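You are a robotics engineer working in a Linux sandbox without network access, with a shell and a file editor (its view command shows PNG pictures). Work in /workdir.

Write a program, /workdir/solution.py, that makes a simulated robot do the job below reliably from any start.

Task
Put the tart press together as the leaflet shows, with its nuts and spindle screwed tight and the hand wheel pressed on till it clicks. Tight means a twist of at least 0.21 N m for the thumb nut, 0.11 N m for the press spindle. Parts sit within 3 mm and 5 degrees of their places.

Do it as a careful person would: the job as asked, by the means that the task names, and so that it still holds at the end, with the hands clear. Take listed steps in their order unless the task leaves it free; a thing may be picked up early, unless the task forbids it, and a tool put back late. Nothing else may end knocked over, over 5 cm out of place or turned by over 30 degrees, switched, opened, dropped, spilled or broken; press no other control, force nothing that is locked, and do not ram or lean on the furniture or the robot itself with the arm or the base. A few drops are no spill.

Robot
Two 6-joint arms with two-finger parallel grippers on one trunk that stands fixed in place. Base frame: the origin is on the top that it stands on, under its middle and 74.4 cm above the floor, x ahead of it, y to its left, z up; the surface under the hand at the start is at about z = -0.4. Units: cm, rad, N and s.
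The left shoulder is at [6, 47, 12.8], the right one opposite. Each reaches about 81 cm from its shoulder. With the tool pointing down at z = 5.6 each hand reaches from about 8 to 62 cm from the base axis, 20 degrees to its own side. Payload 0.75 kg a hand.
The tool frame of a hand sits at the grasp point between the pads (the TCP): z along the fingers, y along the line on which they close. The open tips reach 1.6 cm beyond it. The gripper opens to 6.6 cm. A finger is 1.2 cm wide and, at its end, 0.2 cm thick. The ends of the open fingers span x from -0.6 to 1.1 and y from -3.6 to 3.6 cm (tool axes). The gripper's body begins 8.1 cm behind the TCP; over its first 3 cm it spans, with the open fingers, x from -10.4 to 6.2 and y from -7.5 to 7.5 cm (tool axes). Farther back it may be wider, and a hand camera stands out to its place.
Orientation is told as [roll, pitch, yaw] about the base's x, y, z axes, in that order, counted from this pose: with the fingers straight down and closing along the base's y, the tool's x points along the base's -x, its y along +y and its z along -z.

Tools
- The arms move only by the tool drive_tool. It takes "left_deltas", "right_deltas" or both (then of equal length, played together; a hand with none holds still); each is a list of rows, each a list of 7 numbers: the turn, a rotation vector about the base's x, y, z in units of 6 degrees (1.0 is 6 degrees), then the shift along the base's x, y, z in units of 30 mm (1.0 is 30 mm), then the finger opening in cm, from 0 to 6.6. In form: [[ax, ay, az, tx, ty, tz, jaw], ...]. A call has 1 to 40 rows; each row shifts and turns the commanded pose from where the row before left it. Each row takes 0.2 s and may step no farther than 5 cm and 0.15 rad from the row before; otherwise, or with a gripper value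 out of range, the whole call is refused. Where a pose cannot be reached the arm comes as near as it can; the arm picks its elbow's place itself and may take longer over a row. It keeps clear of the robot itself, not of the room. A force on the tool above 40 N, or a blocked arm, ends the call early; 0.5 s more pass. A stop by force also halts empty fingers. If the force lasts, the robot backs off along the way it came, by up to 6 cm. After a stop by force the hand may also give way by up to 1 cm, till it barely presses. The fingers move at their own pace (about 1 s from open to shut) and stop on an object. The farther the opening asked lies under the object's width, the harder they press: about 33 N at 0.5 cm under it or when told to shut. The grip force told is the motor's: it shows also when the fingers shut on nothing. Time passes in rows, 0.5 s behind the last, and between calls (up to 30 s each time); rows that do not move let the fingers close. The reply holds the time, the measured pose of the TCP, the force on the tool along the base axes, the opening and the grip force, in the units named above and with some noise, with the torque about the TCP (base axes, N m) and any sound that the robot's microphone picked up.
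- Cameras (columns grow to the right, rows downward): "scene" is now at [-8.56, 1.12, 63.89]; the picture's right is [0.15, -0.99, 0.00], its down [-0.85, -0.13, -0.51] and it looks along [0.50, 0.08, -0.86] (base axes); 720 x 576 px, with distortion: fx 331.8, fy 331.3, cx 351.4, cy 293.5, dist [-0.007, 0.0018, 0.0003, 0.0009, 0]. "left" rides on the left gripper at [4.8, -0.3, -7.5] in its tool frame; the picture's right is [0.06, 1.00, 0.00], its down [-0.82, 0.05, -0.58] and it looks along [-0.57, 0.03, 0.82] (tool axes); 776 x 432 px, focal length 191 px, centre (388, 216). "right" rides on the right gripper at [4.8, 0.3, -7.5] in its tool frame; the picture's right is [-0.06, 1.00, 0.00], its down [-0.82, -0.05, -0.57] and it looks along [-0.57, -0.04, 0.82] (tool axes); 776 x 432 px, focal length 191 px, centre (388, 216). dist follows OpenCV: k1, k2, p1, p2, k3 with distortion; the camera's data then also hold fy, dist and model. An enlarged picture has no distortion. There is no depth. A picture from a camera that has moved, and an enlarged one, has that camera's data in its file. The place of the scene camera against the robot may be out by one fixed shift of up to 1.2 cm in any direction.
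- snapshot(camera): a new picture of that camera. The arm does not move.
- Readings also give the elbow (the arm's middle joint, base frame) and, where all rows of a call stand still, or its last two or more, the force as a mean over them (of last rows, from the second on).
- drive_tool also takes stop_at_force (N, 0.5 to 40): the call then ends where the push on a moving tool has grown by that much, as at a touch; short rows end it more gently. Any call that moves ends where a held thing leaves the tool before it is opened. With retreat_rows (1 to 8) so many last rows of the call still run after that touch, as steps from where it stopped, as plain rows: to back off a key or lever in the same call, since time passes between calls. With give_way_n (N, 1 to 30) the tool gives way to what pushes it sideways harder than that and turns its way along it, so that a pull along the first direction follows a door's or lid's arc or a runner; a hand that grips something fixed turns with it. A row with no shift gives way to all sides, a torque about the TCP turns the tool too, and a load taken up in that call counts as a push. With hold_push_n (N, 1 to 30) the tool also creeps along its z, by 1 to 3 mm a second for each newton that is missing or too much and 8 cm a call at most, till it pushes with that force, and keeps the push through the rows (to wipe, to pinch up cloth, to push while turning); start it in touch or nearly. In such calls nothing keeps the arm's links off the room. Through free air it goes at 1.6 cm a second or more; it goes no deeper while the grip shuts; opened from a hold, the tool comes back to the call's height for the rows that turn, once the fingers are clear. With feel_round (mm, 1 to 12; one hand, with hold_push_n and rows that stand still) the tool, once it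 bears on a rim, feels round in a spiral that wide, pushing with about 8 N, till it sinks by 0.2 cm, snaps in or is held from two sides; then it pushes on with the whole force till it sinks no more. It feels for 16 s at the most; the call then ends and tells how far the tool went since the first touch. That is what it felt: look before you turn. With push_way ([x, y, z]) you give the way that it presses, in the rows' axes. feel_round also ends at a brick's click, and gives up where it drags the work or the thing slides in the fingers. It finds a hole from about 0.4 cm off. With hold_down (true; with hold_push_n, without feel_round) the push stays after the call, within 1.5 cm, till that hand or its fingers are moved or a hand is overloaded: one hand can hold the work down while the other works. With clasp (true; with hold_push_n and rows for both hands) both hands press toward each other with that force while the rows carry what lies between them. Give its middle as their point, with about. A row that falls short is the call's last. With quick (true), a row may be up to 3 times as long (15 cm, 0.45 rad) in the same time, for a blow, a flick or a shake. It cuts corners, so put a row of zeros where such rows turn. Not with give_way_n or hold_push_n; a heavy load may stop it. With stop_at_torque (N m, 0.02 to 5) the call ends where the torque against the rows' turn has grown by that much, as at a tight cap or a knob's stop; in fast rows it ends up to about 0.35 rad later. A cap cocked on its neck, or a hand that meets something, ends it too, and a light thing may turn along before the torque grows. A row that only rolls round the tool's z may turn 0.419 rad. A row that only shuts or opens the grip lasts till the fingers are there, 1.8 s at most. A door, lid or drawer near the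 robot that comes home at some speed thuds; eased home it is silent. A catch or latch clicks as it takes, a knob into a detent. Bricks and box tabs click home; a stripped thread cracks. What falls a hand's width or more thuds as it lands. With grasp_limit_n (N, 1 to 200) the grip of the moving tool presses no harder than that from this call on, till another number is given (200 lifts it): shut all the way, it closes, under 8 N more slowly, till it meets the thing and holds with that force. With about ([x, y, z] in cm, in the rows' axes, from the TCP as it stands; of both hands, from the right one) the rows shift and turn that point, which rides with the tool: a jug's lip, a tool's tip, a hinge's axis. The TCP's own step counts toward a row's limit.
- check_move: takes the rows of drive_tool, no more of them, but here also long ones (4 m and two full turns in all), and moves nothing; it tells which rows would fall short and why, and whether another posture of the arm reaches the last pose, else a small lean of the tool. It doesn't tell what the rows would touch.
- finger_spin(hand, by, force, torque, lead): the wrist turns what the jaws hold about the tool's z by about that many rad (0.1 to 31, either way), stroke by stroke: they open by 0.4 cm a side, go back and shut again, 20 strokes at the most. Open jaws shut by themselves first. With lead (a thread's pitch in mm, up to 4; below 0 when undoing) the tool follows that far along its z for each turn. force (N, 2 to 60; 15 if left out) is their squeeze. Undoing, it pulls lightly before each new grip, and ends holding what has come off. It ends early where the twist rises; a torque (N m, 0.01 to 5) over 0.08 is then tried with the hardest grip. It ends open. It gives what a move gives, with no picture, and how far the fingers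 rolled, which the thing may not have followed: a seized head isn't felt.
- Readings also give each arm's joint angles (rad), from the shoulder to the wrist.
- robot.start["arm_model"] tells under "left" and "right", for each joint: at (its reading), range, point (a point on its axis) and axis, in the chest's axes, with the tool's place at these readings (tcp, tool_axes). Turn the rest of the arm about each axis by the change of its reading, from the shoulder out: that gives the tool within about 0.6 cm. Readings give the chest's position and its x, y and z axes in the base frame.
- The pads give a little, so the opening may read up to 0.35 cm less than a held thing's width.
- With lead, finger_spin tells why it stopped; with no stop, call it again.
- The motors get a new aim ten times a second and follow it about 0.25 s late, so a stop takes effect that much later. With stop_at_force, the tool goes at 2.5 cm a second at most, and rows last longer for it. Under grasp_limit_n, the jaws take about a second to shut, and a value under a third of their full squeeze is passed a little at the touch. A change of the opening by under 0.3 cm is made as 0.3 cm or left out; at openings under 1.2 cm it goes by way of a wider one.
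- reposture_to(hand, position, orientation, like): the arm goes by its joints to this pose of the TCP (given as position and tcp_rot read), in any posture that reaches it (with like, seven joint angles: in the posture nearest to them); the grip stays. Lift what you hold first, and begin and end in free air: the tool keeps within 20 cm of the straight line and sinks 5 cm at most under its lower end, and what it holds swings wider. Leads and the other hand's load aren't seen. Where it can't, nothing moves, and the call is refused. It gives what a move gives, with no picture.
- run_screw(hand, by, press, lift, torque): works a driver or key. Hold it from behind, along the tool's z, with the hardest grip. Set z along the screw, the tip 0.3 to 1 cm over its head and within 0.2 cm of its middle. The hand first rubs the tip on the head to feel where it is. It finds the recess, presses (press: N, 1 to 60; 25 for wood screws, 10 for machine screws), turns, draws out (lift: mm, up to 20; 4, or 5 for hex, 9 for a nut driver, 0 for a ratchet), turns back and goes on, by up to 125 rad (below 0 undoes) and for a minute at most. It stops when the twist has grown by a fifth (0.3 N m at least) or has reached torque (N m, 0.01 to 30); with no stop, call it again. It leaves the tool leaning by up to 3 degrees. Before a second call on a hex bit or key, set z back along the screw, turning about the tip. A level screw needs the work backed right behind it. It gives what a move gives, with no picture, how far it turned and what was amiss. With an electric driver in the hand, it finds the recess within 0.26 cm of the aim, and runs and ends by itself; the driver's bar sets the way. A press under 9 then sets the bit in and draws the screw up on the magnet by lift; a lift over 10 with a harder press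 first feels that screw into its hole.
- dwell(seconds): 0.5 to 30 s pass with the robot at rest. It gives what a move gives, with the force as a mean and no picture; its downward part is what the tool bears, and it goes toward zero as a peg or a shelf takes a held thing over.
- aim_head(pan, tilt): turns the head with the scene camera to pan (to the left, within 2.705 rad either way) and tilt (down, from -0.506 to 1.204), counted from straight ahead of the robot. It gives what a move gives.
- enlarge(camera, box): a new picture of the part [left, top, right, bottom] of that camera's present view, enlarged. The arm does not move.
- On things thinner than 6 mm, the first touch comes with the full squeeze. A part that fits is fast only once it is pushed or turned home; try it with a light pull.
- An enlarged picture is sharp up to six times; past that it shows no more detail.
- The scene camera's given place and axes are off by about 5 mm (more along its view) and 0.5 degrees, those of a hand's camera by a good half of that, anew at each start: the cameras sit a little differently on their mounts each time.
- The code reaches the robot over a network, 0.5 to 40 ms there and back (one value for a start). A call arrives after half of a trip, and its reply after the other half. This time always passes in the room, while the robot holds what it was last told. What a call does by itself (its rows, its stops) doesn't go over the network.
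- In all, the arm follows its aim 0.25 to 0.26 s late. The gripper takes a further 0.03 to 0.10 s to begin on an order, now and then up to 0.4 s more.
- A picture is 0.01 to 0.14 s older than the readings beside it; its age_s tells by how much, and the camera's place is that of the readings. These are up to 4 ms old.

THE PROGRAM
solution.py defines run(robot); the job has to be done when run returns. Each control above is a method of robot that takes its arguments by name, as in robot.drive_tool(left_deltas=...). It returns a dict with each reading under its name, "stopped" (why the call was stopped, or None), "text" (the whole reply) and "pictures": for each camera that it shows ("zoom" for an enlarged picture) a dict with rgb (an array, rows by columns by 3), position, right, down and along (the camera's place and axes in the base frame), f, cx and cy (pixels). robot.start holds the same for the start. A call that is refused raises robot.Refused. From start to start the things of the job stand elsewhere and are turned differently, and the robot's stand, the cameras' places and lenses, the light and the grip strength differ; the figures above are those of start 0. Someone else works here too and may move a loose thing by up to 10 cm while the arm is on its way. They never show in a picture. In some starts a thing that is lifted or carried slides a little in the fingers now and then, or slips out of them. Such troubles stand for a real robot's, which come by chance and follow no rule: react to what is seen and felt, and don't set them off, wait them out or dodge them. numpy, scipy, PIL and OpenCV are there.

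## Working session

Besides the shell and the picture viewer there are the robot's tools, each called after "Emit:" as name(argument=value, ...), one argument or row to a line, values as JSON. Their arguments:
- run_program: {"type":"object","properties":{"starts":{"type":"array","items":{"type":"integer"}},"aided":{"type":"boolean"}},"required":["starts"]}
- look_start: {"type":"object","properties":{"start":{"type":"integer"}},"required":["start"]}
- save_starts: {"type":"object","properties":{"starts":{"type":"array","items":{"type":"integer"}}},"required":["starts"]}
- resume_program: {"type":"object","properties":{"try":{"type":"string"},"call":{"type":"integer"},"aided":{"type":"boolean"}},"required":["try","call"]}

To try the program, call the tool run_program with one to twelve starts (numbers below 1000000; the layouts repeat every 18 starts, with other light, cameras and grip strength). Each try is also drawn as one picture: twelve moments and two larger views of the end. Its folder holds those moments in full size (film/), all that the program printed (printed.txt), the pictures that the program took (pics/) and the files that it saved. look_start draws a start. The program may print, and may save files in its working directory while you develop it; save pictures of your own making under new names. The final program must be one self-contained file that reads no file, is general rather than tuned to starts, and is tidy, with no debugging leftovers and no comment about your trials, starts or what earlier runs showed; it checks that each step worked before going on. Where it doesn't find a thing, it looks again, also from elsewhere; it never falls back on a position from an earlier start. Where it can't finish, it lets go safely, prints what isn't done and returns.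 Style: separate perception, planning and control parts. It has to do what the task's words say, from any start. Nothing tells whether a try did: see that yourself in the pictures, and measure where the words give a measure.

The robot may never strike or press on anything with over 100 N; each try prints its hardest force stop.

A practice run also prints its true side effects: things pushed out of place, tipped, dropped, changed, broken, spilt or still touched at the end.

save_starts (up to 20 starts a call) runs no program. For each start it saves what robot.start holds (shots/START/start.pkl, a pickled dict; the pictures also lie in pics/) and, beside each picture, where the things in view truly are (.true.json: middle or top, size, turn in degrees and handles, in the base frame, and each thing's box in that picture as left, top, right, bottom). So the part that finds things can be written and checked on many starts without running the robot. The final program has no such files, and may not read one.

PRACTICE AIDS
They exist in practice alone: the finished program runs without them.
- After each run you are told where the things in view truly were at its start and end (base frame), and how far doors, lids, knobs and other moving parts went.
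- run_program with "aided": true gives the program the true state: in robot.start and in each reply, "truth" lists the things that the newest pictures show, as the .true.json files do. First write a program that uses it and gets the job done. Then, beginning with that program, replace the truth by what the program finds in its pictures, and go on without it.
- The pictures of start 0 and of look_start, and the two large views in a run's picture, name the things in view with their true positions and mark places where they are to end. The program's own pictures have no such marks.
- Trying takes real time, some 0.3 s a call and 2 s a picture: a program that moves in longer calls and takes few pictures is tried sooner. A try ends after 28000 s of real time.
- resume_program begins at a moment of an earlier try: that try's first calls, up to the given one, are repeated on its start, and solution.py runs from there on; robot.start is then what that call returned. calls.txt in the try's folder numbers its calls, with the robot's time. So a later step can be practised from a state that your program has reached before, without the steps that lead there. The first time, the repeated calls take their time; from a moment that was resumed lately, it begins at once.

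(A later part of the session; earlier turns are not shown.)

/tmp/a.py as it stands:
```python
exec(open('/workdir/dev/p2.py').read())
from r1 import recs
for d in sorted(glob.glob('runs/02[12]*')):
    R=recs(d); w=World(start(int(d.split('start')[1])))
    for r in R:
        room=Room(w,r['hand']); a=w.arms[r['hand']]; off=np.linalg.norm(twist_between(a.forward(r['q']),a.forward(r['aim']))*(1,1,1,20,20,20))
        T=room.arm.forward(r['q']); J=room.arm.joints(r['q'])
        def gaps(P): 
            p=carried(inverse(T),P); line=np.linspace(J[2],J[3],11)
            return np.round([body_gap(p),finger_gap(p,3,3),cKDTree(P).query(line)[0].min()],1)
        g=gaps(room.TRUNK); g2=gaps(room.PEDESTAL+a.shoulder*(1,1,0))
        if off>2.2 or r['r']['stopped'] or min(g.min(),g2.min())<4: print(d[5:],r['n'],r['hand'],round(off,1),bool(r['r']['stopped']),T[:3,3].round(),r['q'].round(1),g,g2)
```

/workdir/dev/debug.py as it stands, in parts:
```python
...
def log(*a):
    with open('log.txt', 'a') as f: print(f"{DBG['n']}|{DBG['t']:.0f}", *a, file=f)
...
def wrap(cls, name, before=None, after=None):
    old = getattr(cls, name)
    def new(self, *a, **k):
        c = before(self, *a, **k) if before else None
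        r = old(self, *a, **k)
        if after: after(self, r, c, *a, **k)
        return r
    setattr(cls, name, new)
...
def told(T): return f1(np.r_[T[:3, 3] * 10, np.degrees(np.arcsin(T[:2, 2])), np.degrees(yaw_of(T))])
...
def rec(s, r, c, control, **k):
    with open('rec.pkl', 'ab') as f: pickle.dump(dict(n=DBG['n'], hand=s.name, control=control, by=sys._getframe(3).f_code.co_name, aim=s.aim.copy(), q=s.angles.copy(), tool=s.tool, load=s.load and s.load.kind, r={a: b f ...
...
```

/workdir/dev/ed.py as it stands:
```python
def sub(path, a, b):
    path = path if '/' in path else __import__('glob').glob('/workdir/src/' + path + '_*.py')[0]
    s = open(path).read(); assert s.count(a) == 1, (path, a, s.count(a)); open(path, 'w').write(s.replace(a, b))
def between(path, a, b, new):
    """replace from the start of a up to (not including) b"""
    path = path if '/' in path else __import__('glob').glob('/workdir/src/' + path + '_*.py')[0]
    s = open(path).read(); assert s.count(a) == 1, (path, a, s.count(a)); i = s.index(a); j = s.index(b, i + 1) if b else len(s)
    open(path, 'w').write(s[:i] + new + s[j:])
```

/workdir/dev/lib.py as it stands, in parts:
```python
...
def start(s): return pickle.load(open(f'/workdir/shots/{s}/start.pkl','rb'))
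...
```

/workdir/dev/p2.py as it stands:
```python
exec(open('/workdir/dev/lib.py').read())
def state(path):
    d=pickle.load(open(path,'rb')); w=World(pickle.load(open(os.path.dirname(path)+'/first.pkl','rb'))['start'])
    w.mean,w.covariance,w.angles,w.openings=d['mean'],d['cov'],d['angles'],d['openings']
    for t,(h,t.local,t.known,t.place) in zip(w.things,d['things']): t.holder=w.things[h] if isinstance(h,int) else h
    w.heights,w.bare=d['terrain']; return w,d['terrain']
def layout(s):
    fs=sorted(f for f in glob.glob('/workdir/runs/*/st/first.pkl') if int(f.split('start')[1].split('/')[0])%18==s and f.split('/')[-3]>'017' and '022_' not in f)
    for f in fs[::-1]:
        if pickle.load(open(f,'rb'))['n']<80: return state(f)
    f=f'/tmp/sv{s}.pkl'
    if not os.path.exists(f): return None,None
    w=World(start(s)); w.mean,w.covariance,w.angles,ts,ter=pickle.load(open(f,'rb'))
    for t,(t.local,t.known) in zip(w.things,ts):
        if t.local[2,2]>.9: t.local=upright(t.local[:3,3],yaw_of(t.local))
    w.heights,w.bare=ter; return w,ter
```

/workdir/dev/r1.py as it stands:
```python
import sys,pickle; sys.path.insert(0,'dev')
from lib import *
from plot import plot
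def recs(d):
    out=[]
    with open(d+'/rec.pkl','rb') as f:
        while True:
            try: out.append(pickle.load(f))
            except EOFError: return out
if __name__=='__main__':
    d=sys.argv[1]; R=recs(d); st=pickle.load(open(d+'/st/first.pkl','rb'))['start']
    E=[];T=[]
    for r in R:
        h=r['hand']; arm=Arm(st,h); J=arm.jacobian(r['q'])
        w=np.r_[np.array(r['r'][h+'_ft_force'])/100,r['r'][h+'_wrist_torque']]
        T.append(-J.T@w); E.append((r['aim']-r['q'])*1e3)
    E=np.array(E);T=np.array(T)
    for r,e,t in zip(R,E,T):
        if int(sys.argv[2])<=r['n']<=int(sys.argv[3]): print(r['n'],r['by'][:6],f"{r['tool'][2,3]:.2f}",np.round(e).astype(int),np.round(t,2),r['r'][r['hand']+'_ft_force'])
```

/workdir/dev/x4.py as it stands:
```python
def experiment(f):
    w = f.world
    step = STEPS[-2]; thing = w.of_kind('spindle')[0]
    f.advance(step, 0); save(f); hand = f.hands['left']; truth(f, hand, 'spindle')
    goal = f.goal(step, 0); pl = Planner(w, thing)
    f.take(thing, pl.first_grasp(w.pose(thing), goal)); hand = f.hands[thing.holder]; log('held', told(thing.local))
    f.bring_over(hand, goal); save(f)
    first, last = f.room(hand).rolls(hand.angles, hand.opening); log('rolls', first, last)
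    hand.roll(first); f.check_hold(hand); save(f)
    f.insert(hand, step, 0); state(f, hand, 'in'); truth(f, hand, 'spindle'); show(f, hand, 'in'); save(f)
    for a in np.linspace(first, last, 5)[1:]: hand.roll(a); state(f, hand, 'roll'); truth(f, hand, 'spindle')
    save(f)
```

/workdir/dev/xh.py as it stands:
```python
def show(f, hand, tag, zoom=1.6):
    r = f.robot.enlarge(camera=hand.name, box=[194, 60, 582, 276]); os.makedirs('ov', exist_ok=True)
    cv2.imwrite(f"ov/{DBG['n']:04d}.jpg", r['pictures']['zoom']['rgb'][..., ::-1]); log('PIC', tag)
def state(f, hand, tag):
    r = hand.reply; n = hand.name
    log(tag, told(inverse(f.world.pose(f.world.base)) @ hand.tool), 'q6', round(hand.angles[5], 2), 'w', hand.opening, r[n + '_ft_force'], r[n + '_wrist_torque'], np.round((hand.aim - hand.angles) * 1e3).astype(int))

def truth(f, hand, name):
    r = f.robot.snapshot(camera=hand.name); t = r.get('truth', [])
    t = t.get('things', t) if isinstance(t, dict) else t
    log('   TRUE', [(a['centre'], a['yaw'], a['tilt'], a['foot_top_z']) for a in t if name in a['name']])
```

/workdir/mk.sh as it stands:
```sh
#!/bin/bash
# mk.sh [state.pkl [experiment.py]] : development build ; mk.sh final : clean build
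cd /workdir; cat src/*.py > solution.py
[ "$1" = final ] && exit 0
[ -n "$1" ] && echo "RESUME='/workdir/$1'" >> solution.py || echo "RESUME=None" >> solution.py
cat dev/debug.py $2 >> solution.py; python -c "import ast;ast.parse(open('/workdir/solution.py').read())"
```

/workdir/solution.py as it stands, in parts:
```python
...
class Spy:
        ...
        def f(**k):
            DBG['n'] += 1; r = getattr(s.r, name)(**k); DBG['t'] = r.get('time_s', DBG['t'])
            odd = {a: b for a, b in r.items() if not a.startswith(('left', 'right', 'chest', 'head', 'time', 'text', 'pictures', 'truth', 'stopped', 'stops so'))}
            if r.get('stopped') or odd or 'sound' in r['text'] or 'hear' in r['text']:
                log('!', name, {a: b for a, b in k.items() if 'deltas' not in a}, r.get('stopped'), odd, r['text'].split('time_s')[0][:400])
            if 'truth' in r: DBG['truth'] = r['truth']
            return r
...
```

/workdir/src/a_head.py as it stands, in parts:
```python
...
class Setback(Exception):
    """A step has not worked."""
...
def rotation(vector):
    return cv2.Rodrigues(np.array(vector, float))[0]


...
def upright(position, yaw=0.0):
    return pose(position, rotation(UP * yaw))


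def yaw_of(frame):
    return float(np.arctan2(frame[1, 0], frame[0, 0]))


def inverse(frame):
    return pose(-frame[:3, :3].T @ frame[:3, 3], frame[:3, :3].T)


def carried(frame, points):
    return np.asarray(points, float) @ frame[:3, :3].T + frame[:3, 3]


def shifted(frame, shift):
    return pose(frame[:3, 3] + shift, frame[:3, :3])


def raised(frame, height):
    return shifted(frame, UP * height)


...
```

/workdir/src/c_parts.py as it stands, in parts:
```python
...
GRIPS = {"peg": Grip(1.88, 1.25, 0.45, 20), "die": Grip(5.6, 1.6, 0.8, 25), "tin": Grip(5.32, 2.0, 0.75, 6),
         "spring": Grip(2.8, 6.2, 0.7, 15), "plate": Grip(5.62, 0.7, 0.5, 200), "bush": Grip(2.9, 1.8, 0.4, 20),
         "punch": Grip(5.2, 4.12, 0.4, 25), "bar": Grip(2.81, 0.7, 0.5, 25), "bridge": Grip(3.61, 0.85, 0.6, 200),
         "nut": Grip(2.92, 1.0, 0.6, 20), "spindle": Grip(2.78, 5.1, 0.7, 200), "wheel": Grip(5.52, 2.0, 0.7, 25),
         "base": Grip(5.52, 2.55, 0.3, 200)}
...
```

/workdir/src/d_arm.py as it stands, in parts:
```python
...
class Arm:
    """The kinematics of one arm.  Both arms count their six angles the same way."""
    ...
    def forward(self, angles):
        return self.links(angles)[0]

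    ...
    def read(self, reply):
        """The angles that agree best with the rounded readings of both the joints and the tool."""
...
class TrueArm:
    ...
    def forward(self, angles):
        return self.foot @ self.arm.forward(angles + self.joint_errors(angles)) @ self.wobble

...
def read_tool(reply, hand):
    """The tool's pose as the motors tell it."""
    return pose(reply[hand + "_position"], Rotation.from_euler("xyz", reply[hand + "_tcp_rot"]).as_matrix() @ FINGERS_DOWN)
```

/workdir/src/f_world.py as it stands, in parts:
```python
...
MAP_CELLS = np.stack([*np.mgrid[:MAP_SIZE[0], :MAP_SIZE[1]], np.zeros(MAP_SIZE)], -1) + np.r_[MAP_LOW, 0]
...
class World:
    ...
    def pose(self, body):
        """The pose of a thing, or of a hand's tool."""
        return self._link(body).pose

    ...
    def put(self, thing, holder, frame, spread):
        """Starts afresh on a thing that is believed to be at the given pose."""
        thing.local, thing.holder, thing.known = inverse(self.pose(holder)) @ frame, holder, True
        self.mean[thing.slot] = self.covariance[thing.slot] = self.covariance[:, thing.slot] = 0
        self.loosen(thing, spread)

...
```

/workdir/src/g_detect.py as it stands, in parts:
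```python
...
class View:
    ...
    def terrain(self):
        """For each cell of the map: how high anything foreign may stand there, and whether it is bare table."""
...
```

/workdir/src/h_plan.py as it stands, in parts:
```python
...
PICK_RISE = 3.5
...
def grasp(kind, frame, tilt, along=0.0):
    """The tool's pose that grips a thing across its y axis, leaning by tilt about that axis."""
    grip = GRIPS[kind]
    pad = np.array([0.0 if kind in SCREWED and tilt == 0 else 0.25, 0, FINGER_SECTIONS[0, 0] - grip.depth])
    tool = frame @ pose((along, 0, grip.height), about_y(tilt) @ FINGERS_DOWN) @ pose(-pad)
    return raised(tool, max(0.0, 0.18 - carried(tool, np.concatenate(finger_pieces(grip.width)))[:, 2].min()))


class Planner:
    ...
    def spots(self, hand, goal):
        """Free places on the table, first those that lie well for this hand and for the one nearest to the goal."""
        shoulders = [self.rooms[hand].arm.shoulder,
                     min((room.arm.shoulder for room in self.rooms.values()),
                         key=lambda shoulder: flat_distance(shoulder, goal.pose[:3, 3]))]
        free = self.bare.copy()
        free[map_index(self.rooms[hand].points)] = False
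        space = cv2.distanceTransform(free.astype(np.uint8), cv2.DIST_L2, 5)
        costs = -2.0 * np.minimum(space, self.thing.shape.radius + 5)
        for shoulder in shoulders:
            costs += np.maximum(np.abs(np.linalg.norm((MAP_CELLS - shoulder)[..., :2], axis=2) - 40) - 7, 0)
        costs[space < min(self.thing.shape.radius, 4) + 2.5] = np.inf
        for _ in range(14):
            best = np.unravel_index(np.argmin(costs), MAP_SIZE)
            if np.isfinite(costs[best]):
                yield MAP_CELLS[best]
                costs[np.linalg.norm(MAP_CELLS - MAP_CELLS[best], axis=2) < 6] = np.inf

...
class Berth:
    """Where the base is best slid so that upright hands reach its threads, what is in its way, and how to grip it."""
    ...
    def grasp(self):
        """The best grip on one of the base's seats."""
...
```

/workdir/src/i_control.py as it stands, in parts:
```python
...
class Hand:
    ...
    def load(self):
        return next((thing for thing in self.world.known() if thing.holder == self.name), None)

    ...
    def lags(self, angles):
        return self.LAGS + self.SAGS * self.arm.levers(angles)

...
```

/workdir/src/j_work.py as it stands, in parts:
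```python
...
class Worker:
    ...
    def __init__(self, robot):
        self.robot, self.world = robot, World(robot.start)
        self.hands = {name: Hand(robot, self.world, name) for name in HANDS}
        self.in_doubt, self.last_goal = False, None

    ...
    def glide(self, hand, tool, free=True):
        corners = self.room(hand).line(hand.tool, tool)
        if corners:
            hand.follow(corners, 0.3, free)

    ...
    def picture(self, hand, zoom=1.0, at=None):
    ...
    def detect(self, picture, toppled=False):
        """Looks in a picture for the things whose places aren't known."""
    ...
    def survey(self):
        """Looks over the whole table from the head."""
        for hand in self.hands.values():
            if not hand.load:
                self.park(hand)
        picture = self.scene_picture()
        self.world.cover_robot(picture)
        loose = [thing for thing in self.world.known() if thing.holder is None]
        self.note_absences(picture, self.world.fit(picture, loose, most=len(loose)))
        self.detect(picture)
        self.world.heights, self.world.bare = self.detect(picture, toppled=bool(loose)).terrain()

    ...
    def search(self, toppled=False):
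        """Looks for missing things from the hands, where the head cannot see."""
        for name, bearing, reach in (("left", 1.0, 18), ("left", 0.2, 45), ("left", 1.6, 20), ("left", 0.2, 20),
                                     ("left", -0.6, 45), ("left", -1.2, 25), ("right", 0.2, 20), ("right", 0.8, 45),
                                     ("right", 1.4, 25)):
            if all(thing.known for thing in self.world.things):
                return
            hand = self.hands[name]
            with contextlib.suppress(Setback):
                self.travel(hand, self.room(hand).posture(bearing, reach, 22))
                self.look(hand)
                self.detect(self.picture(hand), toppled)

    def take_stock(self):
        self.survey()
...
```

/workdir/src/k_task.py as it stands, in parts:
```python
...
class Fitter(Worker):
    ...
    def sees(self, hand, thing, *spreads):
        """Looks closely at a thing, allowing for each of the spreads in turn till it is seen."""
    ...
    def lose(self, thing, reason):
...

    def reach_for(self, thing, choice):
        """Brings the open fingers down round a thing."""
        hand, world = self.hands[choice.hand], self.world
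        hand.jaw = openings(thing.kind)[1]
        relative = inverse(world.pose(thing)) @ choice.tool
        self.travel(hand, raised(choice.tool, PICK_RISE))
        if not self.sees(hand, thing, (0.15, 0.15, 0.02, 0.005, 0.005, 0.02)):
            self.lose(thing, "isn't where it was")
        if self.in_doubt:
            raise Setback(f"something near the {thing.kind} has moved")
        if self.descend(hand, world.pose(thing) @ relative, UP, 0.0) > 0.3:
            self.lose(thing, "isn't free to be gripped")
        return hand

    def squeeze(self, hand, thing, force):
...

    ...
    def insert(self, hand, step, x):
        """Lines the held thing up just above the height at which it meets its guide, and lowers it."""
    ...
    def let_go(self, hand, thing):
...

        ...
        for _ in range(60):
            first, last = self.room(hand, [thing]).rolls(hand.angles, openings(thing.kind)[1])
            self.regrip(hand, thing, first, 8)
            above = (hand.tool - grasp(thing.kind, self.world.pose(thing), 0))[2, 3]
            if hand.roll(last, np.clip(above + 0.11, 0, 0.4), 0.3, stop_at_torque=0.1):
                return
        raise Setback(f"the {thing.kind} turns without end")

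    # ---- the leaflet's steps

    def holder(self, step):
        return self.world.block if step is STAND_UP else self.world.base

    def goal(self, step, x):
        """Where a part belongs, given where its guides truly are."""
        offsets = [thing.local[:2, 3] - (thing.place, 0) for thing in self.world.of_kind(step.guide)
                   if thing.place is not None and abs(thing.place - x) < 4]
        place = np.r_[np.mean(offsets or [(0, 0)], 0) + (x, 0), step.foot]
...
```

```bash
cd /workdir && cat >> dev/p2.py <<'E'
def recs(d):
    out=[]
    with open(d+'/rec.pkl','rb') as f:
        while True:
            try: out.append(pickle.load(f))
            except EOFError: return out
E
sed -i '/from r1/d' /tmp/a.py; python /tmp/a.py | head -40; grep -l "at 43 N" runs/*/log.txt
```

```text
021_start2 34 left 59.6 True [16. 60. 25.] [ 1.  -0.6  2.1 -0.1  1.7  0. ] [55.  58.1 34.7] [16.8 12.8 25.9]
021_start5 63 left 4.9 False [37.  1. 14.] [-1.   1.   0.3  0.1  2.  -2. ] [26.9 30.1 29.1] [42.7 46.2 24.5]
021_start5 64 left 5.1 False [36.  2. 14.] [-1.   1.   0.3  0.1  2.  -2. ] [26.8 30.  28.9] [42.6 46.  24.5]
021_start5 65 left 5.2 False [36.  2. 14.] [-1.   1.   0.3  0.1  2.  -2. ] [26.8 30.  28.9] [42.6 46.  24.5]
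021_start5 66 left 5.3 False [36.  2. 14.] [-1.   1.   0.2  0.1  2.  -2. ] [26.9 30.  28.8] [42.6 45.9 24.5]
021_start5 67 left 4.9 False [36.  2. 14.] [-1.   1.   0.2  0.1  2.  -2. ] [26.8 30.  28.7] [42.6 45.9 24.5]
021_start5 68 left 5.4 False [36.  2. 14.] [-1.   1.   0.2  0.1  2.  -2. ] [26.8 29.9 28.8] [42.5 45.7 24.5]
021_start5 69 left 5.6 False [36.  2. 14.] [-1.   1.   0.2  0.1  2.  -2. ] [26.9 30.  28.7] [42.5 45.7 24.5]
021_start5 70 left 5.3 False [36.  2. 14.] [-1.   1.   0.2  0.1  2.  -2. ] [26.8 30.  28.6] [42.5 45.7 24.5]
021_start9 83 right 1.1 False [12. -1.  6.] [1.4 0.5 1.4 0.1 1.3 0.8] [ 3.1  4.6 13.2] [32.9 35.6 25.1]
021_start9 85 right 1.4 False [12. -0.  5.] [1.4 0.5 1.5 0.  1.2 0.9] [ 2.6  4.1 12. ] [33.1 35.7 25.1]
021_start9 86 right 0.9 False [12. -1.  4.] [1.4 0.5 1.5 0.  1.2 0.9] [ 2.6  4.1 11.9] [32.9 35.3 25.1]
021_start9 87 right 0.9 False [12. -1.  4.] [1.4 0.5 1.5 0.  1.2 0.8] [ 2.6  4.1 11.8] [32.7 35.1 25.1]
021_start9 88 right 1.0 False [12. -1.  4.] [1.4 0.5 1.5 0.  1.2 0.9] [ 2.6  4.1 11.7] [32.7 35.1 25.1]
021_start9 89 right 1.1 False [12. -1.  3.] [1.4 0.5 1.5 0.  1.2 0.9] [ 2.6  4.1 11.6] [32.7 35.1 25. ]
021_start9 90 right 1.0 False [12. -1.  3.] [1.4 0.5 1.5 0.  1.2 0.8] [ 2.6  4.1 11.5] [32.6 34.9 25. ]
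021_start9 91 right 0.9 False [12. -1.  3.] [1.4 0.5 1.5 0.  1.2 0.8] [ 2.6  4.1 11.4] [32.6 34.8 25. ]
021_start9 92 right 1.1 False [12. -1.  3.] [1.4 0.5 1.5 0.  1.1 0.8] [ 2.6  4.1 11.3] [32.6 34.8 25. ]
021_start9 93 right 1.4 False [12. -1.  3.] [1.4 0.5 1.5 0.  1.1 0.8] [ 2.6  4.1 11.3] [32.7 34.8 25. ]
021_start9 94 right 1.6 False [12. -1.  3.] [1.4 0.5 1.5 0.  1.1 0.8] [ 2.6  4.1 11.3] [32.7 34.9 25. ]
021_start9 95 right 0.4 False [12. -1.  2.] [1.4 0.5 1.5 0.  1.1 0.8] [ 2.6  4.1 11.2] [32.6 34.7 25. ]
021_start9 96 right 0.4 False [12. -1.  2.] [1.4 0.5 1.5 0.  1.1 0.8] [ 2.6  4.1 11.2] [32.6 34.7 25. ]
021_start9 97 right 1.5 False [12. -1.  5.] [1.4 0.5 1.5 0.  1.2 0.8] [ 2.7  4.2 12.3] [32.7 35.3 25.1]
021_start9 100 left 0.6 False [11.  0.  5.] [-1.5  0.5  1.5  0.   1.2 -0.8] [ 1.4  2.7 10.3] [33.4 35.8 25.1]
021_start9 102 left 1.3 False [11.  0.  4.] [-1.5  0.5  1.5  0.   1.2 -0.8] [ 1.6  2.8 10.3] [33.6 35.6 25. ]
021_start9 103 left 1.1 False [11.  0.  4.] [-1.5  0.5  1.5  0.   1.2 -0.8] [ 1.6  2.9 10.2] [33.5 35.5 25. ]
021_start9 104 left 1.2 False [11.  0.  4.] [-1.5  0.5  1.5  0.   1.1 -0.8] [ 1.6  2.9 10.1] [33.4 35.4 25. ]
021_start9 105 left 1.2 False [11.  0.  3.] [-1.5  0.5  1.5  0.   1.1 -0.8] [ 1.6  2.9 10. ] [33.4 35.4 25. ]
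021_start9 106 left 1.1 False [11.  0.  3.] [-1.5  0.5  1.5  0.   1.1 -0.8] [1.5 2.9 9.9] [33.3 35.2 25. ]
021_start9 107 left 1.1 False [11.  0.  3.] [-1.5  0.5  1.5  0.   1.1 -0.8] [1.6 3.  9.9] [33.3 35.2 25. ]
021_start9 108 left 1.0 False [11.  0.  3.] [-1.5  0.5  1.5  0.   1.1 -0.8] [1.6 3.  9.8] [33.3 35.2 25. ]
021_start9 109 left 0.1 False [11.  0.  3.] [-1.5  0.5  1.5  0.   1.1 -0.8] [1.6 3.  9.8] [33.3 35.2 25. ]
021_start9 110 left 0.1 False [11.  0.  3.] [-1.5  0.5  1.5  0.   1.1 -0.8] [1.6 3.  9.8] [33.3 35.2 25. ]
021_start9 111 left 1.3 False [11.  0.  6.] [-1.5  0.5  1.5  0.   1.2 -0.8] [ 1.6  3.1 10.8] [33.5 35.8 25.1]
022_start3 5 left 61.5 False [-10.  14.  25.] [-2.   0.   1.5 -0.1  1.6 -0.4] [ 0.1  8.8 11.4] [29.4 30.7 27.2]
022_start3 6 left 34.4 False [-35.  18.  26.] [-2.5  0.8  0.3 -0.   2.1  0.2] [20.6 23.6 25.3] [42.2 44.5 24.6]
022_start3 7 left 4.2 False [-35.  18.  26.] [-2.5  0.8  0.2 -0.   2.2  0.2] [21.  23.9 25.7] [42.2 44.4 24.5]
022_start3 8 left 4.5 False [-35.  18.  26.] [-2.5  0.8  0.2 -0.   2.2  0.2] [20.3 23.3 25.1] [42.2 44.4 24.5]
022_start3 9 left 3.2 False [-37.  20.  22.] [-2.6  0.9  0.2 -0.   2.2  0.1] [24.8 27.6 28.5] [42.3 44.5 24.5]
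022_start3 10 left 44.3 False [-18.   5.  25.] [-2.1  0.5  0.9 -0.1  1.8  0.5] [1.5 3.2 4.3] [39.3 41.6 25.3]
runs/022_start6/log.txtTraceback (most recent call last):
  File "/tmp/a.py", line 11, in <module>
    if off>2.2 or r['r']['stopped'] or min(g.min(),g2.min())<4: print(d[5:],r['n'],r['hand'],round(off,1),bool(r['r']['stopped']),T[:3,3].round(),r['q'].round(1),g,g2)
                                                                ~~~~~^^^^^^^^^^^^^^^^^^^^^^^^^^^^^^^^^^^^^^^^^^^^^^^^^^^^^^^^^^^^^^^^^^^^^^^^^^^^^^^^^^^^^^^^^^^^^^^^^^
BrokenPipeError: [Errno 32] Broken pipe
```

```bash
cd /workdir && sed -n '/^58|/,$p' runs/021_start5/log.txt | cut -c1-150 | head -16; cat > /tmp/a.py <<'E'
exec(open('/workdir/dev/p2.py').read())
for r in recs('runs/021_start5'):
    if 54<r['n']<72: print(r['n'],r['by'],r['load'],r['tool'][:3,3].round(1),r['q'],((r['aim']-r['q'])*1e3).round(),r['r']['left_ft_force'])
E
python /tmp/a.py
```

```text
55 nudge peg [36.   1.   4.7] [-1.    0.77  1.    0.03  1.37 -0.16] [ -4.  25.   3.  -1. -10.  -6.] [7.9, -12.0, 16.6]
56 set_jaw None [36.4  1.3  4.7] [-0.99  0.76  1.    0.03  1.37 -0.16] [-7.  1. -3. -5.  2. -3.] [10.9, -14.8, 7.4]
57 set_jaw None [36.4  1.3  4.7] [-0.99  0.76  1.    0.03  1.37 -0.16] [-7.  1. -3. -5.  2. -3.] [10.8, -13.7, 6.6]
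58 follow None [36.4  1.6  7.3] [-0.99  0.75  0.94  0.03  1.46 -0.16] [ -3. -26. -15.  -1.   5.  -3.] [-1.4, 2.2, -7.6]
60 follow None [36.4  1.5  9.7] [-0.99  0.74  0.87  0.03  1.54 -0.15] [  2. -22.   2.  -2.   0.   3.] [-2.3, 2.0, -7.7]
61 follow None [36.3  1.3  9. ] [-1.    0.8   0.79  0.06  1.61 -2.03] [  13.  -40.  127.  -47. -114.   15.] [6.0, -8.7, 4.5]
62 follow None [36.5  1.1 12.2] [-1.    0.91  0.48  0.06  1.86 -2.03] [  13.  -90.  219.  -46. -161.    6.] [-11.0, 17.6, -4.2]
63 follow None [36.7  0.9 13.4] [-1.01  0.98  0.31  0.07  1.96 -2.02] [  14. -248.  608.  -61. -461.    2.] [2.3, -3.3, 2.3]
64 follow None [36.6  1.1 13.4] [-1.01  1.    0.27  0.08  2.   -2.02] [  17. -267.  645.  -70. -494.    2.] [-7.0, 11.8, -1.6]
65 follow None [36.6  1.2 13.5] [-1.01  1.    0.26  0.08  2.01 -2.02] [  16. -273.  660.  -70. -504.    1.] [-6.0, 7.9, 0.1]
66 follow None [36.6  1.2 13.6] [-1.01  1.    0.25  0.08  2.01 -2.01] [  17. -276.  670.  -72. -510.   -0.] [-4.8, 7.7, -0.1]
67 follow None [36.6  1.2 13.1] [-1.01  1.02  0.24  0.08  2.02 -2.01] [  17. -289.  677.  -71. -515.   -2.] [1.2, -4.3, 1.7]
68 follow None [36.5  1.4 13.6] [-1.01  1.01  0.24  0.09  2.03 -2.01] [  17. -281.  680.  -74. -528.    0.] [-3.7, 5.9, 0.8]
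69 follow None [36.5  1.4 13.9] [-1.01  1.02  0.21  0.09  2.04 -2.01] [  17. -288.  703.  -75. -539.   -0.] [-0.5, -0.5, 1.0]
70 follow None [36.5  1.4 13.5] [-1.01  1.02  0.21  0.09  2.04 -2.01] [  16. -295.  703.  -75. -540.   -2.] [1.7, -2.0, 1.5]
```

```bash
cd /workdir && tail -8 runs/021_start5/log.txt | cut -c1-150; tail -25 runs/021_start5/solution.py | cut -c1-200; cat > /tmp/a.py <<'E'
exec(open('/workdir/dev/p2.py').read())
for r in recs('runs/021_start5'):
    if r['n'] in (60,61,62,63): print(r['n'],[l for l in r['r']['text'].split('\n') if not l.startswith(('right','chest','head','left_g','left_w','left_e','time'))],len(r['k']['left_deltas']),np.sum(r['k']['left_deltas'],0))
E
python /tmp/a.py
```

```text
67|106 take peg left cost 1.6 [361.0 13.6 49.4 -0.7 -0.3 -122.3] [-1.0 0.8 1.0 0.0 1.4 -2.0]
68|107 SETBACK the left arm ended 24 cm off
68|107 take peg left cost 1.6 [361.0 13.6 49.4 -0.7 -0.3 -122.3] [-1.0 0.8 1.0 0.0 1.4 -2.0]
69|108 SETBACK the left arm ended 24 cm off
69|108 take peg left cost 1.6 [361.0 13.6 49.4 -0.7 -0.3 -122.3] [-1.0 0.8 1.0 0.0 1.4 -2.0]
70|109 SETBACK the left arm ended 24 cm off
70|109 STEP
70|109 END real 112 cpu 18
_si = Setback.__init__
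def _sinit(s, *a): _si(s, *a); log('SETBACK', *a)
Setback.__init__ = _sinit
def save(s, *a, **k):
    w = s.world; ix = lambda h: w.things.index(h) if isinstance(h, Thing) else h
    os.makedirs('st', exist_ok=True); log('STEP', *[getattr(x, 'kind', x) for x in a])
    pickle.dump(dict(n=DBG['n'], start=s.robot.start if not os.path.exists('st/first.pkl') else None, mean=w.mean, cov=w.covariance, angles=w.angles, openings=w.openings, things=[(ix(t.holder), t.loca
    if not os.path.exists('st/first.pkl'): os.link(f"st/{DBG['n']}.pkl", 'st/first.pkl')
def restore(robot, path):
    d = pickle.load(open(path, 'rb')); robot.start = pickle.load(open(os.path.dirname(path) + '/first.pkl', 'rb'))['start']; s = Fitter(robot); w = s.world
    w.mean, w.covariance, w.angles, w.openings, s.terrain, DBG['n'] = d['mean'], d['cov'], d['angles'], d['openings'], d['terrain'], d['n']
    if d['done'] is not None: s.done = d['done']
    for t, (h, t.local, t.known, t.place) in zip(w.things, d['things']): t.holder = w.things[h] if isinstance(h, int) else h
    for n, h in s.hands.items(): h.aim, h.jaw = d['hands'][n]
    return s
wrap(Fitter, 'accomplish', save)
wrap(Fitter, 'assemble', after=lambda s, *a: save(s))
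_run = run
def run(robot):
    try:
        if RESUME: (globals().get('experiment') or Fitter.assemble)(restore(Spy(robot), RESUME))
        else: _run(Spy(robot))
    except Exception: log(traceback.format_exc()[-900:]); print('EXC')
    log('END real', round(time.time() - DBG['t0']), 'cpu', round(time.process_time()))
STEPS=STEPS[:1]
60 ['left_position: [36.32, 1.9, 9.46]', 'left_tcp_rot: [0.035, 0.01, -0.836]', 'left_ft_force: [-2.3, 2.0, -7.7]', 'left_joint angles: [0.991, 0.744, 0.0, 0.874, -0.031, 1.539, 0.154]', "left joints allow a turn about the tool's z of: [3.142, -2.793]"] 5 [ 0.   -0.    0.02 -0.01  0.02  0.83 15.9 ]
61 ['left_position: [36.26, 1.77, 8.88]', 'left_tcp_rot: [0.03, -0.081, 1.023]', 'left_ft_force: [6.0, -8.7, 4.5]', 'left_joint angles: [1.004, 0.799, 0.0, 0.794, -0.058, 1.611, 2.026]', "left joints allow a turn about the tool's z of: [5.061, -0.873]"] 23 [-0.06  0.08 17.75 -0.18  0.02 -1.09 73.14]
62 ['left_position: [36.33, 1.54, 12.09]', 'left_tcp_rot: [0.074, -0.1, 1.035]', 'left_ft_force: [-11.0, 17.6, -4.2]', 'left_joint angles: [1.002, 0.908, 0.0, 0.483, -0.058, 1.859, 2.026]', "left joints allow a turn about the tool's z of: [5.061, -1.047]"] 5 [ 0.33  0.21  0.11  0.06 -0.08  1.12 15.9 ]
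63 ['left_position: [36.54, 1.4, 13.32]', 'left_tcp_rot: [0.063, -0.11, 1.032]', 'left_ft_force: [2.3, -3.3, 2.3]', 'left_joint angles: [1.005, 0.976, 0.0, 0.307, -0.073, 1.962, 2.016]', 'left hand out of reach, approached as far as the arm can: row 1 (row 1: the arm is stretched; short by 1.3 cm and 0.017 rad)', "left joints allow a turn about the tool's z of: [5.061, -1.047]"] 15 [-0.58 -0.39 -0.11 -0.04  0.02 -0.52 47.7 ]
```

```bash
cd /workdir && cat > /tmp/a.py <<'E'
exec(open('/workdir/dev/p2.py').read())
np.set_printoptions(precision=3)
R={r['n']:r for r in recs('runs/021_start5')}; a=Arm(start(5),'left')
T=read_tool(R[60]['r'],'left'); print(T[:3,2:].T.ravel(), a.forward(R[60]['aim'])[:3,2:].T.ravel())
for row in R[61]['k']['left_deltas']: T=pose(T[:3,3]+3*np.array(row[3:6]),rotation(np.radians(6)*np.array(row[:3]))@T[:3,:3])
print(T[:3,2:].T.ravel(), a.forward(R[61]['aim'])[:3,2:].T.ravel(), read_tool(R[61]['r'],'left')[:3,2:].T.ravel())
print(np.array(R[61]['k']['left_deltas'])[::3]); print([R[n]['r']['time_s'] for n in (60,61,62,63,64)], [R[n]['r']['left_wrist_torque'] for n in (60,61,62,63,64)])
w,_=state('runs/021_start5/st/58.pkl' if os.path.exists('runs/021_start5/st/58.pkl') else 'runs/021_start5/st/70.pkl')
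for n in (60,61,62,63,64): print(carried(inverse(R[n]['tool'])@w.pose(w.base),[(-9.7,0,16.7),(9.7,0,16.7)]).ravel(), [l for l in R[n]['r']['text'].split('\n') if 'reach' in l])
E
python /tmp/a.py
```

```text
[ 0.019  0.031 -0.999 36.32   1.9    9.46 ] [ 0.027  0.013 -1.    36.4    1.915 10.611]
[-0.024  0.025 -0.999 35.769  1.956  6.18 ] [-0.01   0.036 -0.999 35.861  1.908  7.202] [ 0.017  0.085 -0.996 36.26   1.77   8.88 ]
[[ 0.263  0.173  0.009 -0.007  0.014 -0.306  3.18 ]
 [-0.008 -0.021  0.639 -0.009  0.01   0.208  3.18 ]
 [-0.032 -0.008  1.229 -0.007 -0.001 -0.     3.18 ]
 [-0.027 -0.006  1.229 -0.007 -0.001 -0.     3.18 ]
 [-0.023 -0.004  1.229 -0.007 -0.001 -0.     3.18 ]
 [-0.019 -0.002  1.229 -0.007 -0.001 -0.     3.18 ]
 [ 0.    -0.    -0.007  0.022 -0.038 -0.526  3.18 ]
 [-0.     0.    -0.006 -0.012  0.016 -0.199  3.18 ]]
[92.3, 98.0, 99.5, 100.7, 102.0] [[-0.22, -0.16, 0.0], [0.21, 0.14, -0.03], [-0.07, -0.14, 0.06], [-0.28, -0.1, -0.04], [-0.26, -0.13, -0.02]]
[-5.018 -3.986 -7.04  10.882  7.129 -7.013] []
[  4.743  -3.375  -8.017 -10.379   8.73   -6.933] []
[  4.676  -2.999  -5.053 -10.486   8.955  -3.162] []
[  4.706  -2.878  -3.84  -10.375   9.171  -1.904] ['left hand out of reach, approached as far as the arm can: row 1 (row 1: the arm is stretched; short by 1.3 cm and 0.017 rad)']
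[  4.765  -3.042  -3.932 -10.304   8.966  -1.675] ['left hand out of reach, approached as far as the arm can: row 1 (row 1: the arm is stretched; short by 2.6 cm and 0.052 rad)']
```

```bash
cd /workdir && cat > /tmp/a.py <<'E'
exec(open('/workdir/dev/p2.py').read())
R={r['n']:r for r in recs('runs/021_start5')}
rows=R[61]['k']['left_deltas']
src=''.join(open(f).read() for f in sorted(glob.glob('src/[a-d]*.py')))
open('solution.py','w').write(src+f'''
ROWS={rows}
def run(robot):
    np.set_printoptions(precision=3,suppress=True)
    T=read_tool(robot.start,'left'); f=open('log.txt','w')
    print(robot.check_move(left_deltas=ROWS)['text'][:600],file=f)
    for i in range(0,len(ROWS),3):
        for row in ROWS[i:i+3]: T=pose(T[:3,3]+3*np.array(row[3:6]),rotation(np.radians(6)*np.array(row[:3]))@T[:3,:3])
        r=robot.drive_tool(left_deltas=ROWS[i:i+3]); M=read_tool(r,'left')
        print(i,T[:3,3],(M-T)[:3,2:].T.ravel(),r['left_joint angles'][3],r['left_ft_force'],[l for l in r['text'].split(chr(10)) if 'reach' in l or 'held' in l],file=f)
    f.close()
''')
E
python /tmp/a.py
```

```text
(no output)
```

Emit:
resume_program(
  try="021_start5",
  call=60,
)

```text
start 5: the program ran to its end; ended at 101 s after 9 calls; force stops 0; side effects: none; picture: runs/025_start5/film.png
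truly, at the start (base frame, cm): tart press base middle [35.2, 4.9, 8.2], turned -84.0 degrees; centring peg middle [22.9, 10.5, 0.7], turned -125.0 degrees; cup die middle [16.1, 4.2, 1.1], turned 98.0 degrees; fluted tart tin middle [21.4, -22.3, 0.9], turned 76.0 degrees; pillar spring middle [14.3, -23.2, 3.3], turned -143.0 degrees; guide bush middle [48.7, 8.1, 0.9], turned 39.0 degrees; shell punch middle [16.2, -10.1, 2.6], turned 145.0 degrees; centring peg middle [8.5, 8.9, 0.7], turned 71.0 degrees; cup die middle [30.4, -29.7, 1.1], turned 119.0 degrees; fluted tart tin middle [55.1, -25.6, 0.9], turned 4.0 degrees; pillar spring middle [31.9, -17.3, 3.3], turned 72.0 degrees; guide bush middle [41.2, -17.1, 0.9], turned -179.0 degrees; shell punch middle [47.0, -1.4, 2.6], turned -3.0 degrees; punch plate middle [21.3, 32.1, 0.4], turned -119.0 degrees; pressure bar middle [52.1, 39.1, 0.4], turned -134.0 degrees; press bridge middle [33.3, 42.6, 1.0], turned -91.0 degrees
truly, at the end (base frame, cm): tart press base middle [35.2, 4.9, 8.2], turned -84.0 degrees; centring peg middle [35.7, 1.2, 2.9], turned -106.0 degrees; cup die middle [16.1, 4.2, 1.1], turned 98.0 degrees; fluted tart tin middle [21.4, -22.3, 0.9], turned 76.0 degrees; pillar spring middle [14.3, -23.2, 3.3], turned -143.0 degrees; guide bush middle [48.7, 8.1, 0.9], turned 39.0 degrees; shell punch middle [16.2, -10.1, 2.6], turned 145.0 degrees; centring peg middle [8.5, 8.9, 0.7], turned 71.0 degrees; cup die middle [30.4, -29.7, 1.1], turned 119.0 degrees; fluted tart tin middle [55.1, -25.6, 0.9], turned 4.0 degrees; pillar spring middle [31.9, -17.3, 3.3], turned 72.0 degrees; guide bush middle [41.2, -17.1, 0.9], turned -179.0 degrees; shell punch middle [47.0, -1.4, 2.6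], turned -3.0 degrees; punch plate middle [21.3, 32.1, 0.4], turned -119.0 degrees; press bridge middle [33.3, 42.6, 1.0], turned -91.0 degrees; thumb nut middle [38.5, 22.4, 0.6], turned -88.0 degrees
```

```bash
cd /workdir && cat runs/025*/log.txt
```

```text
every row is in reach
0 [36.325  1.945 11.359] [ 0.025 -0.041 -0.001  0.175 -0.275  2.611] 0.71 [-14.9, 22.8, -7.6] []
3 [36.217  2.032 13.524] [ 0.025 -0.008  0.     0.383 -0.252  1.336] 0.674 [2.6, -2.3, -1.2] []
6 [36.155  2.027 13.521] [ 0.045  0.005  0.001  0.445 -0.197  1.979] 0.651 [-11.7, 18.6, -8.8] []
9 [36.092  2.021 13.519] [ 0.052  0.016  0.001  0.398 -0.131  2.601] 0.628 [-15.5, 25.6, -9.7] []
12 [36.029  2.016 13.516] [ 0.048  0.045  0.002  0.321 -0.116  2.564] 0.585 [-15.1, 25.6, -8.7] []
15 [35.966  2.01  13.514] [ 0.031  0.067  0.002  0.234 -0.2    2.646] 0.511 [-15.3, 24.3, -9.3] []
18 [35.815  1.909  6.766] [ 0.032  0.069  0.004  0.275 -0.139  2.284] 0.773 [7.5, -11.8, 5.0] []
21 [35.779  1.956  6.17 ] [ 0.031  0.07   0.004  0.271 -0.126  2.07 ] 0.803 [8.0, -11.9, 4.1] []
```

```bash
cd /workdir && python - <<'E'
import sys,re; sys.path.insert(0,'/workdir/dev')
from ed import *
sub('h','''        costs = -2.0 * np.minimum(space, self.thing.shape.radius + 5)
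''','''        costs = (2.0 * np.maximum(15 - np.linalg.norm(MAP_CELLS, axis=2), 0) + np.maximum(8 - MAP_CELLS[..., 0], 0)
                 - 2.0 * np.minimum(space, self.thing.shape.bound + 4))
''')
sub('j','''        self.world.heights, self.world.bare = self.detect(picture, toppled=bool(loose)).terrain()''','''        self.overview = self.detect(picture, toppled=bool(loose))
        self.world.heights, self.world.bare = self.overview.terrain()''')
sub('j','''                self.detect(self.picture(hand), toppled)
''','''                self.detect(self.picture(hand), toppled)
                self.world.heights, self.world.bare = self.overview.terrain()
''')
sub('j','self.in_doubt, self.last_goal = False, None','self.in_doubt, self.last_goal, self.overview = False, None, None')
sub('k','''    # ---- the leaflet's steps
''','''    # ---- bringing the base within reach

    def slide_base(self, berth):
        world, base, choice = self.world, self.world.base, berth.grasp()
        if choice.cost == np.inf:
            raise Setback("no grasp suits the base")
        hand = self.reach_for(base, choice)
        self.squeeze(hand, base, GRIPS["base"].force)
        held = inverse(hand.tool) @ world.pose(base)
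        self.glide(hand, berth.pose @ inverse(held), free=False)
        frame = hand.tool @ held
        world.put(base, None, upright(frame[:3, 3] * (1, 1, 0), yaw_of(frame)), np.zeros(6))
        self.let_go(hand, base)
        self.glide(hand, raised(hand.tool, PICK_RISE))
        if not self.sees(hand, base, (0.3, 0.3, 0, 0, 0, 0.05), (1.0, 1.0, 0, 0, 0, 0.15)):
            self.lose(base, "isn't where it was slid to")

    # ---- the leaflet's steps
''')
sub('k','''        if not self.sees(hand, thing, (0.15, 0.15, 0.02, 0.005, 0.005, 0.02)):''','''        if not self.sees(hand, thing, (0.15, 0.15, 0, 0, 0, 0.02)):''')
E
cat > dev/x5.py <<'E'
def experiment(f):
    w = f.world
    for h in f.hands.values(): h.aim = h.angles + h.lags(h.angles)[0]
    for k in range(2):
        b = Berth(w, w.pose(w.base))
        if k: b.pose = shifted(b.now, (-1.5, 4.0, 0))
        log('berth', told(b.now), told(b.pose)); f.slide_base(b); log('now', told(w.pose(w.base))); truth(f, f.hands['left'], 'base')
wrap(Fitter, 'let_go', lambda s, h, t: state(s, h, 'before'), lambda s, r, c, h, t: state(s, h, 'after'))
E
cat dev/xh.py dev/x5.py > /tmp/x.py;  ./mk.sh runs/021_start9/st/30.pkl /tmp/x.py
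```

```text
(no output)
```

Emit:
resume_program(
  try="021_start9",
  call=30,
  aided=true,
)

```text
start 9: the program ran to its end; ended at 77 s after 12 calls; force stops 1, the hardest at 40 N; side effects: tp base is still touched; picture: runs/026_start9/film.png
truly, at the start (base frame, cm): tart press base middle [38.0, 4.1, 8.0], turned -95.0 degrees; centring peg middle [35.0, -12.9, 0.5], turned 76.0 degrees; cup die middle [18.3, -12.4, 0.9], turned 118.0 degrees; fluted tart tin middle [49.1, -9.0, 0.7], turned -117.0 degrees; pillar spring middle [44.8, -22.9, 3.1], turned -39.0 degrees; guide bush middle [44.4, 21.5, 0.7], turned 40.0 degrees; shell punch middle [27.3, -23.9, 2.4], turned -19.0 degrees; centring peg middle [46.5, -2.5, 0.5], turned -10.0 degrees; cup die middle [18.3, -1.9, 0.9], turned 89.0 degrees; fluted tart tin middle [28.6, -14.4, 0.7], turned -87.0 degrees; pillar spring middle [39.3, -17.9, 3.1], turned -72.0 degrees; guide bush middle [51.0, 2.9, 0.7], turned -8.0 degrees; shell punch middle [24.9, -37.3, 2.4], turned 142.0 degrees; punch plate middle [19.5, 32.5, 0.2], turned -166.0 degrees; pressure bar middle [66.1, 35.7, 0.2], turned -50.0 degrees; press bridge middle [38.5, 36.2, 0.8], turned -102.0 degrees
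truly, at the end (base frame, cm): tart press base middle [37.1, 4.3, 8.0], turned -98.0 degrees; centring peg middle [35.0, -12.9, 0.5], turned 76.0 degrees; cup die middle [18.3, -12.4, 0.9], turned 118.0 degrees; fluted tart tin middle [49.1, -9.0, 0.7], turned -117.0 degrees; pillar spring middle [44.8, -22.9, 3.1], turned -39.0 degrees; guide bush middle [44.4, 21.5, 0.7], turned 40.0 degrees; shell punch middle [27.3, -23.9, 2.4], turned -19.0 degrees; centring peg middle [46.5, -2.5, 0.5], turned -10.0 degrees; cup die middle [18.3, -1.9, 0.9], turned 89.0 degrees; fluted tart tin middle [28.6, -14.4, 0.7], turned -87.0 degrees; pillar spring middle [39.3, -17.9, 3.1], turned -72.0 degrees; guide bush middle [51.0, 2.9, 0.7], turned -8.0 degrees; shell punch middle [24.9, -37.3, 2.4], turned 142.0 degrees; punch plate middle [19.5, 32.5, 0.2], turned -166.0 degrees; pressure bar middle [66.1, 35.7, 0.2], turned -50.0 degrees; press bridge middle [38.5, 36.2, 0.8], turned -102.0 degrees
EXC
```

```bash
cd /workdir && cat runs/026*/log.txt | cut -c1-170; cat dev/xh.py dev/x4.py > /tmp/x.py; ./mk.sh runs/023_start4/st/831.pkl /tmp/x.py
```

```text
30|0 berth [385.9 39.8 0.0 0.0 0.0 84.9] [350.9 60.8 0.0 0.0 0.0 72.9]
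32|65 ! enlarge {'camera': 'left', 'box': [0, 56, 674, 432]} None {'1.15 times; it has an f, cx and cy of its own': ''} 1.15 times; it has an f, cx and cy of its own
32|65   look tool [0.5 -0.0 0.2 0.0 -0.3 -0.0] base 0.88 [-0.4 0.4 -0.1] base 0.88 [-0.4 0.4 0.0 0.0 0.0 -0.1]
40|74   desc 8 to 0.00 got 0.08 [0.4 0.2 0.6 0.8 0.1] [9.4 -13.9 3.7]
42|77 ! drive_tool {} stopped in row 7 (left hand): the force on the tool passed its limit at 40 N (the readings are from after the stop); the commanded pose is now the m
42|77 SETBACK the left arm was stopped in row 7 (left hand): the force on the tool passed its limit at 40 N (the readings are from after the stop); the commanded pose is 
42|77 line 2281, in experiment
    log('berth', told(b.now), told(b.pose)); f.slide_base(b); log('now', told(w.pose(w.base))); truth(f, f.hands['left'], 'base')
                                             ~~~~~~~~~~~~^^^
  File "solution.py", line 2083, in slide_base
    self.glide(hand, berth.pose @ inverse(held), free=False)
    ~~~~~~~~~~^^^^^^^^^^^^^^^^^^^^^^^^^^^^^^^^^^^^^^^^^^^^^^
  File "solution.py", line 1753, in glide
    hand.follow(corners, 0.3, free)
    ~~~~~~~~~~~^^^^^^^^^^^^^^^^^^^^
  File "solution.py", line 1646, in follow
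    self.send(aims + aims[-1:])
    ~~~~~~~~~^^^^^^^^^^^^^^^^^^
  File "solution.py", line 1634, in send
    raise Setback(f"the {self.name} arm was {stopped}")
<run_path>.Setback: the left arm was stopped in row 7 (left hand): the force on the tool passed its limit at 40 N (the readings are from after the stop); the commanded po

42|77 END real 51 cpu 2
```

Emit:
resume_program(
  try="023_start4",
  call=831,
  aided=true,
)

```text
start 4: the program ran to its end; ended at 1169 s after 136 calls; force stops 0; side effects: tp spindle is still touched; picture: runs/027_start4/film.png
truly, at the start (base frame, cm): tart press base middle [38.3, 36.7, 7.5], turned -88.0 degrees; centring peg middle [19.9, 37.3, 0.0], turned 23.0 degrees; cup die middle [49.0, 13.7, 0.5], turned -90.0 degrees; fluted tart tin middle [21.1, 10.7, 0.2], turned -9.0 degrees; pillar spring middle [34.4, 19.8, 2.7], turned 44.0 degrees; guide bush middle [34.9, 6.9, 0.3], turned -171.0 degrees; shell punch middle [61.2, 1.4, 1.9], turned -24.0 degrees; centring peg middle [48.4, 30.7, 0.0], turned -4.0 degrees; cup die middle [36.3, -7.3, 0.5], turned 159.0 degrees; fluted tart tin middle [47.8, -7.2, 0.2], turned -168.0 degrees; pillar spring middle [10.8, 19.0, 2.7], turned -27.0 degrees; guide bush middle [19.9, 29.7, 0.3], turned -7.0 degrees; shell punch middle [49.7, 4.5, 1.9], turned 147.0 degrees; punch plate middle [20.9, 73.9, -0.2], turned 54.0 degrees; pressure bar middle [44.5, 57.8, -0.2], turned -69.0 degrees; press bridge middle [35.5, 65.2, 0.4], turned -90.0 degrees
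truly, at the end (base frame, cm): tart press base middle [38.3, 36.7, 7.5], turned -88.0 degrees; cup die middle [38.5, 33.0, 3.3], turned 2.0 degrees; fluted tart tin middle [38.5, 33.0, 4.2], turned 9.0 degrees; pillar spring middle [38.7, 27.1, 4.9], turned 70.0 degrees; guide bush middle [37.9, 46.4, 9.6], turned -128.0 degrees; shell punch middle [38.1, 40.5, 8.8], turned -108.0 degrees; cup die middle [38.0, 40.4, 3.3], turned -55.0 degrees; fluted tart tin middle [38.0, 40.4, 4.2], turned 43.0 degrees; pillar spring middle [37.9, 46.5, 4.9], turned 43.0 degrees; guide bush middle [38.7, 27.0, 9.5], turned 3.0 degrees; shell punch middle [38.4, 33.0, 8.8], turned 167.0 degrees; punch plate middle [38.2, 36.7, 9.0], turned -88.0 degrees; pressure bar middle [38.2, 36.7, 11.2], turned -88.0 degrees; press bridge middle [38.3, 36.8, 14.4], turned 92.0 degrees; thumb nut middle [38.7, 27.0, 15.6], turned 78.0 degrees; thumb nut middle [53.1, 67.1, 0.0], turned 99.0 degrees
```

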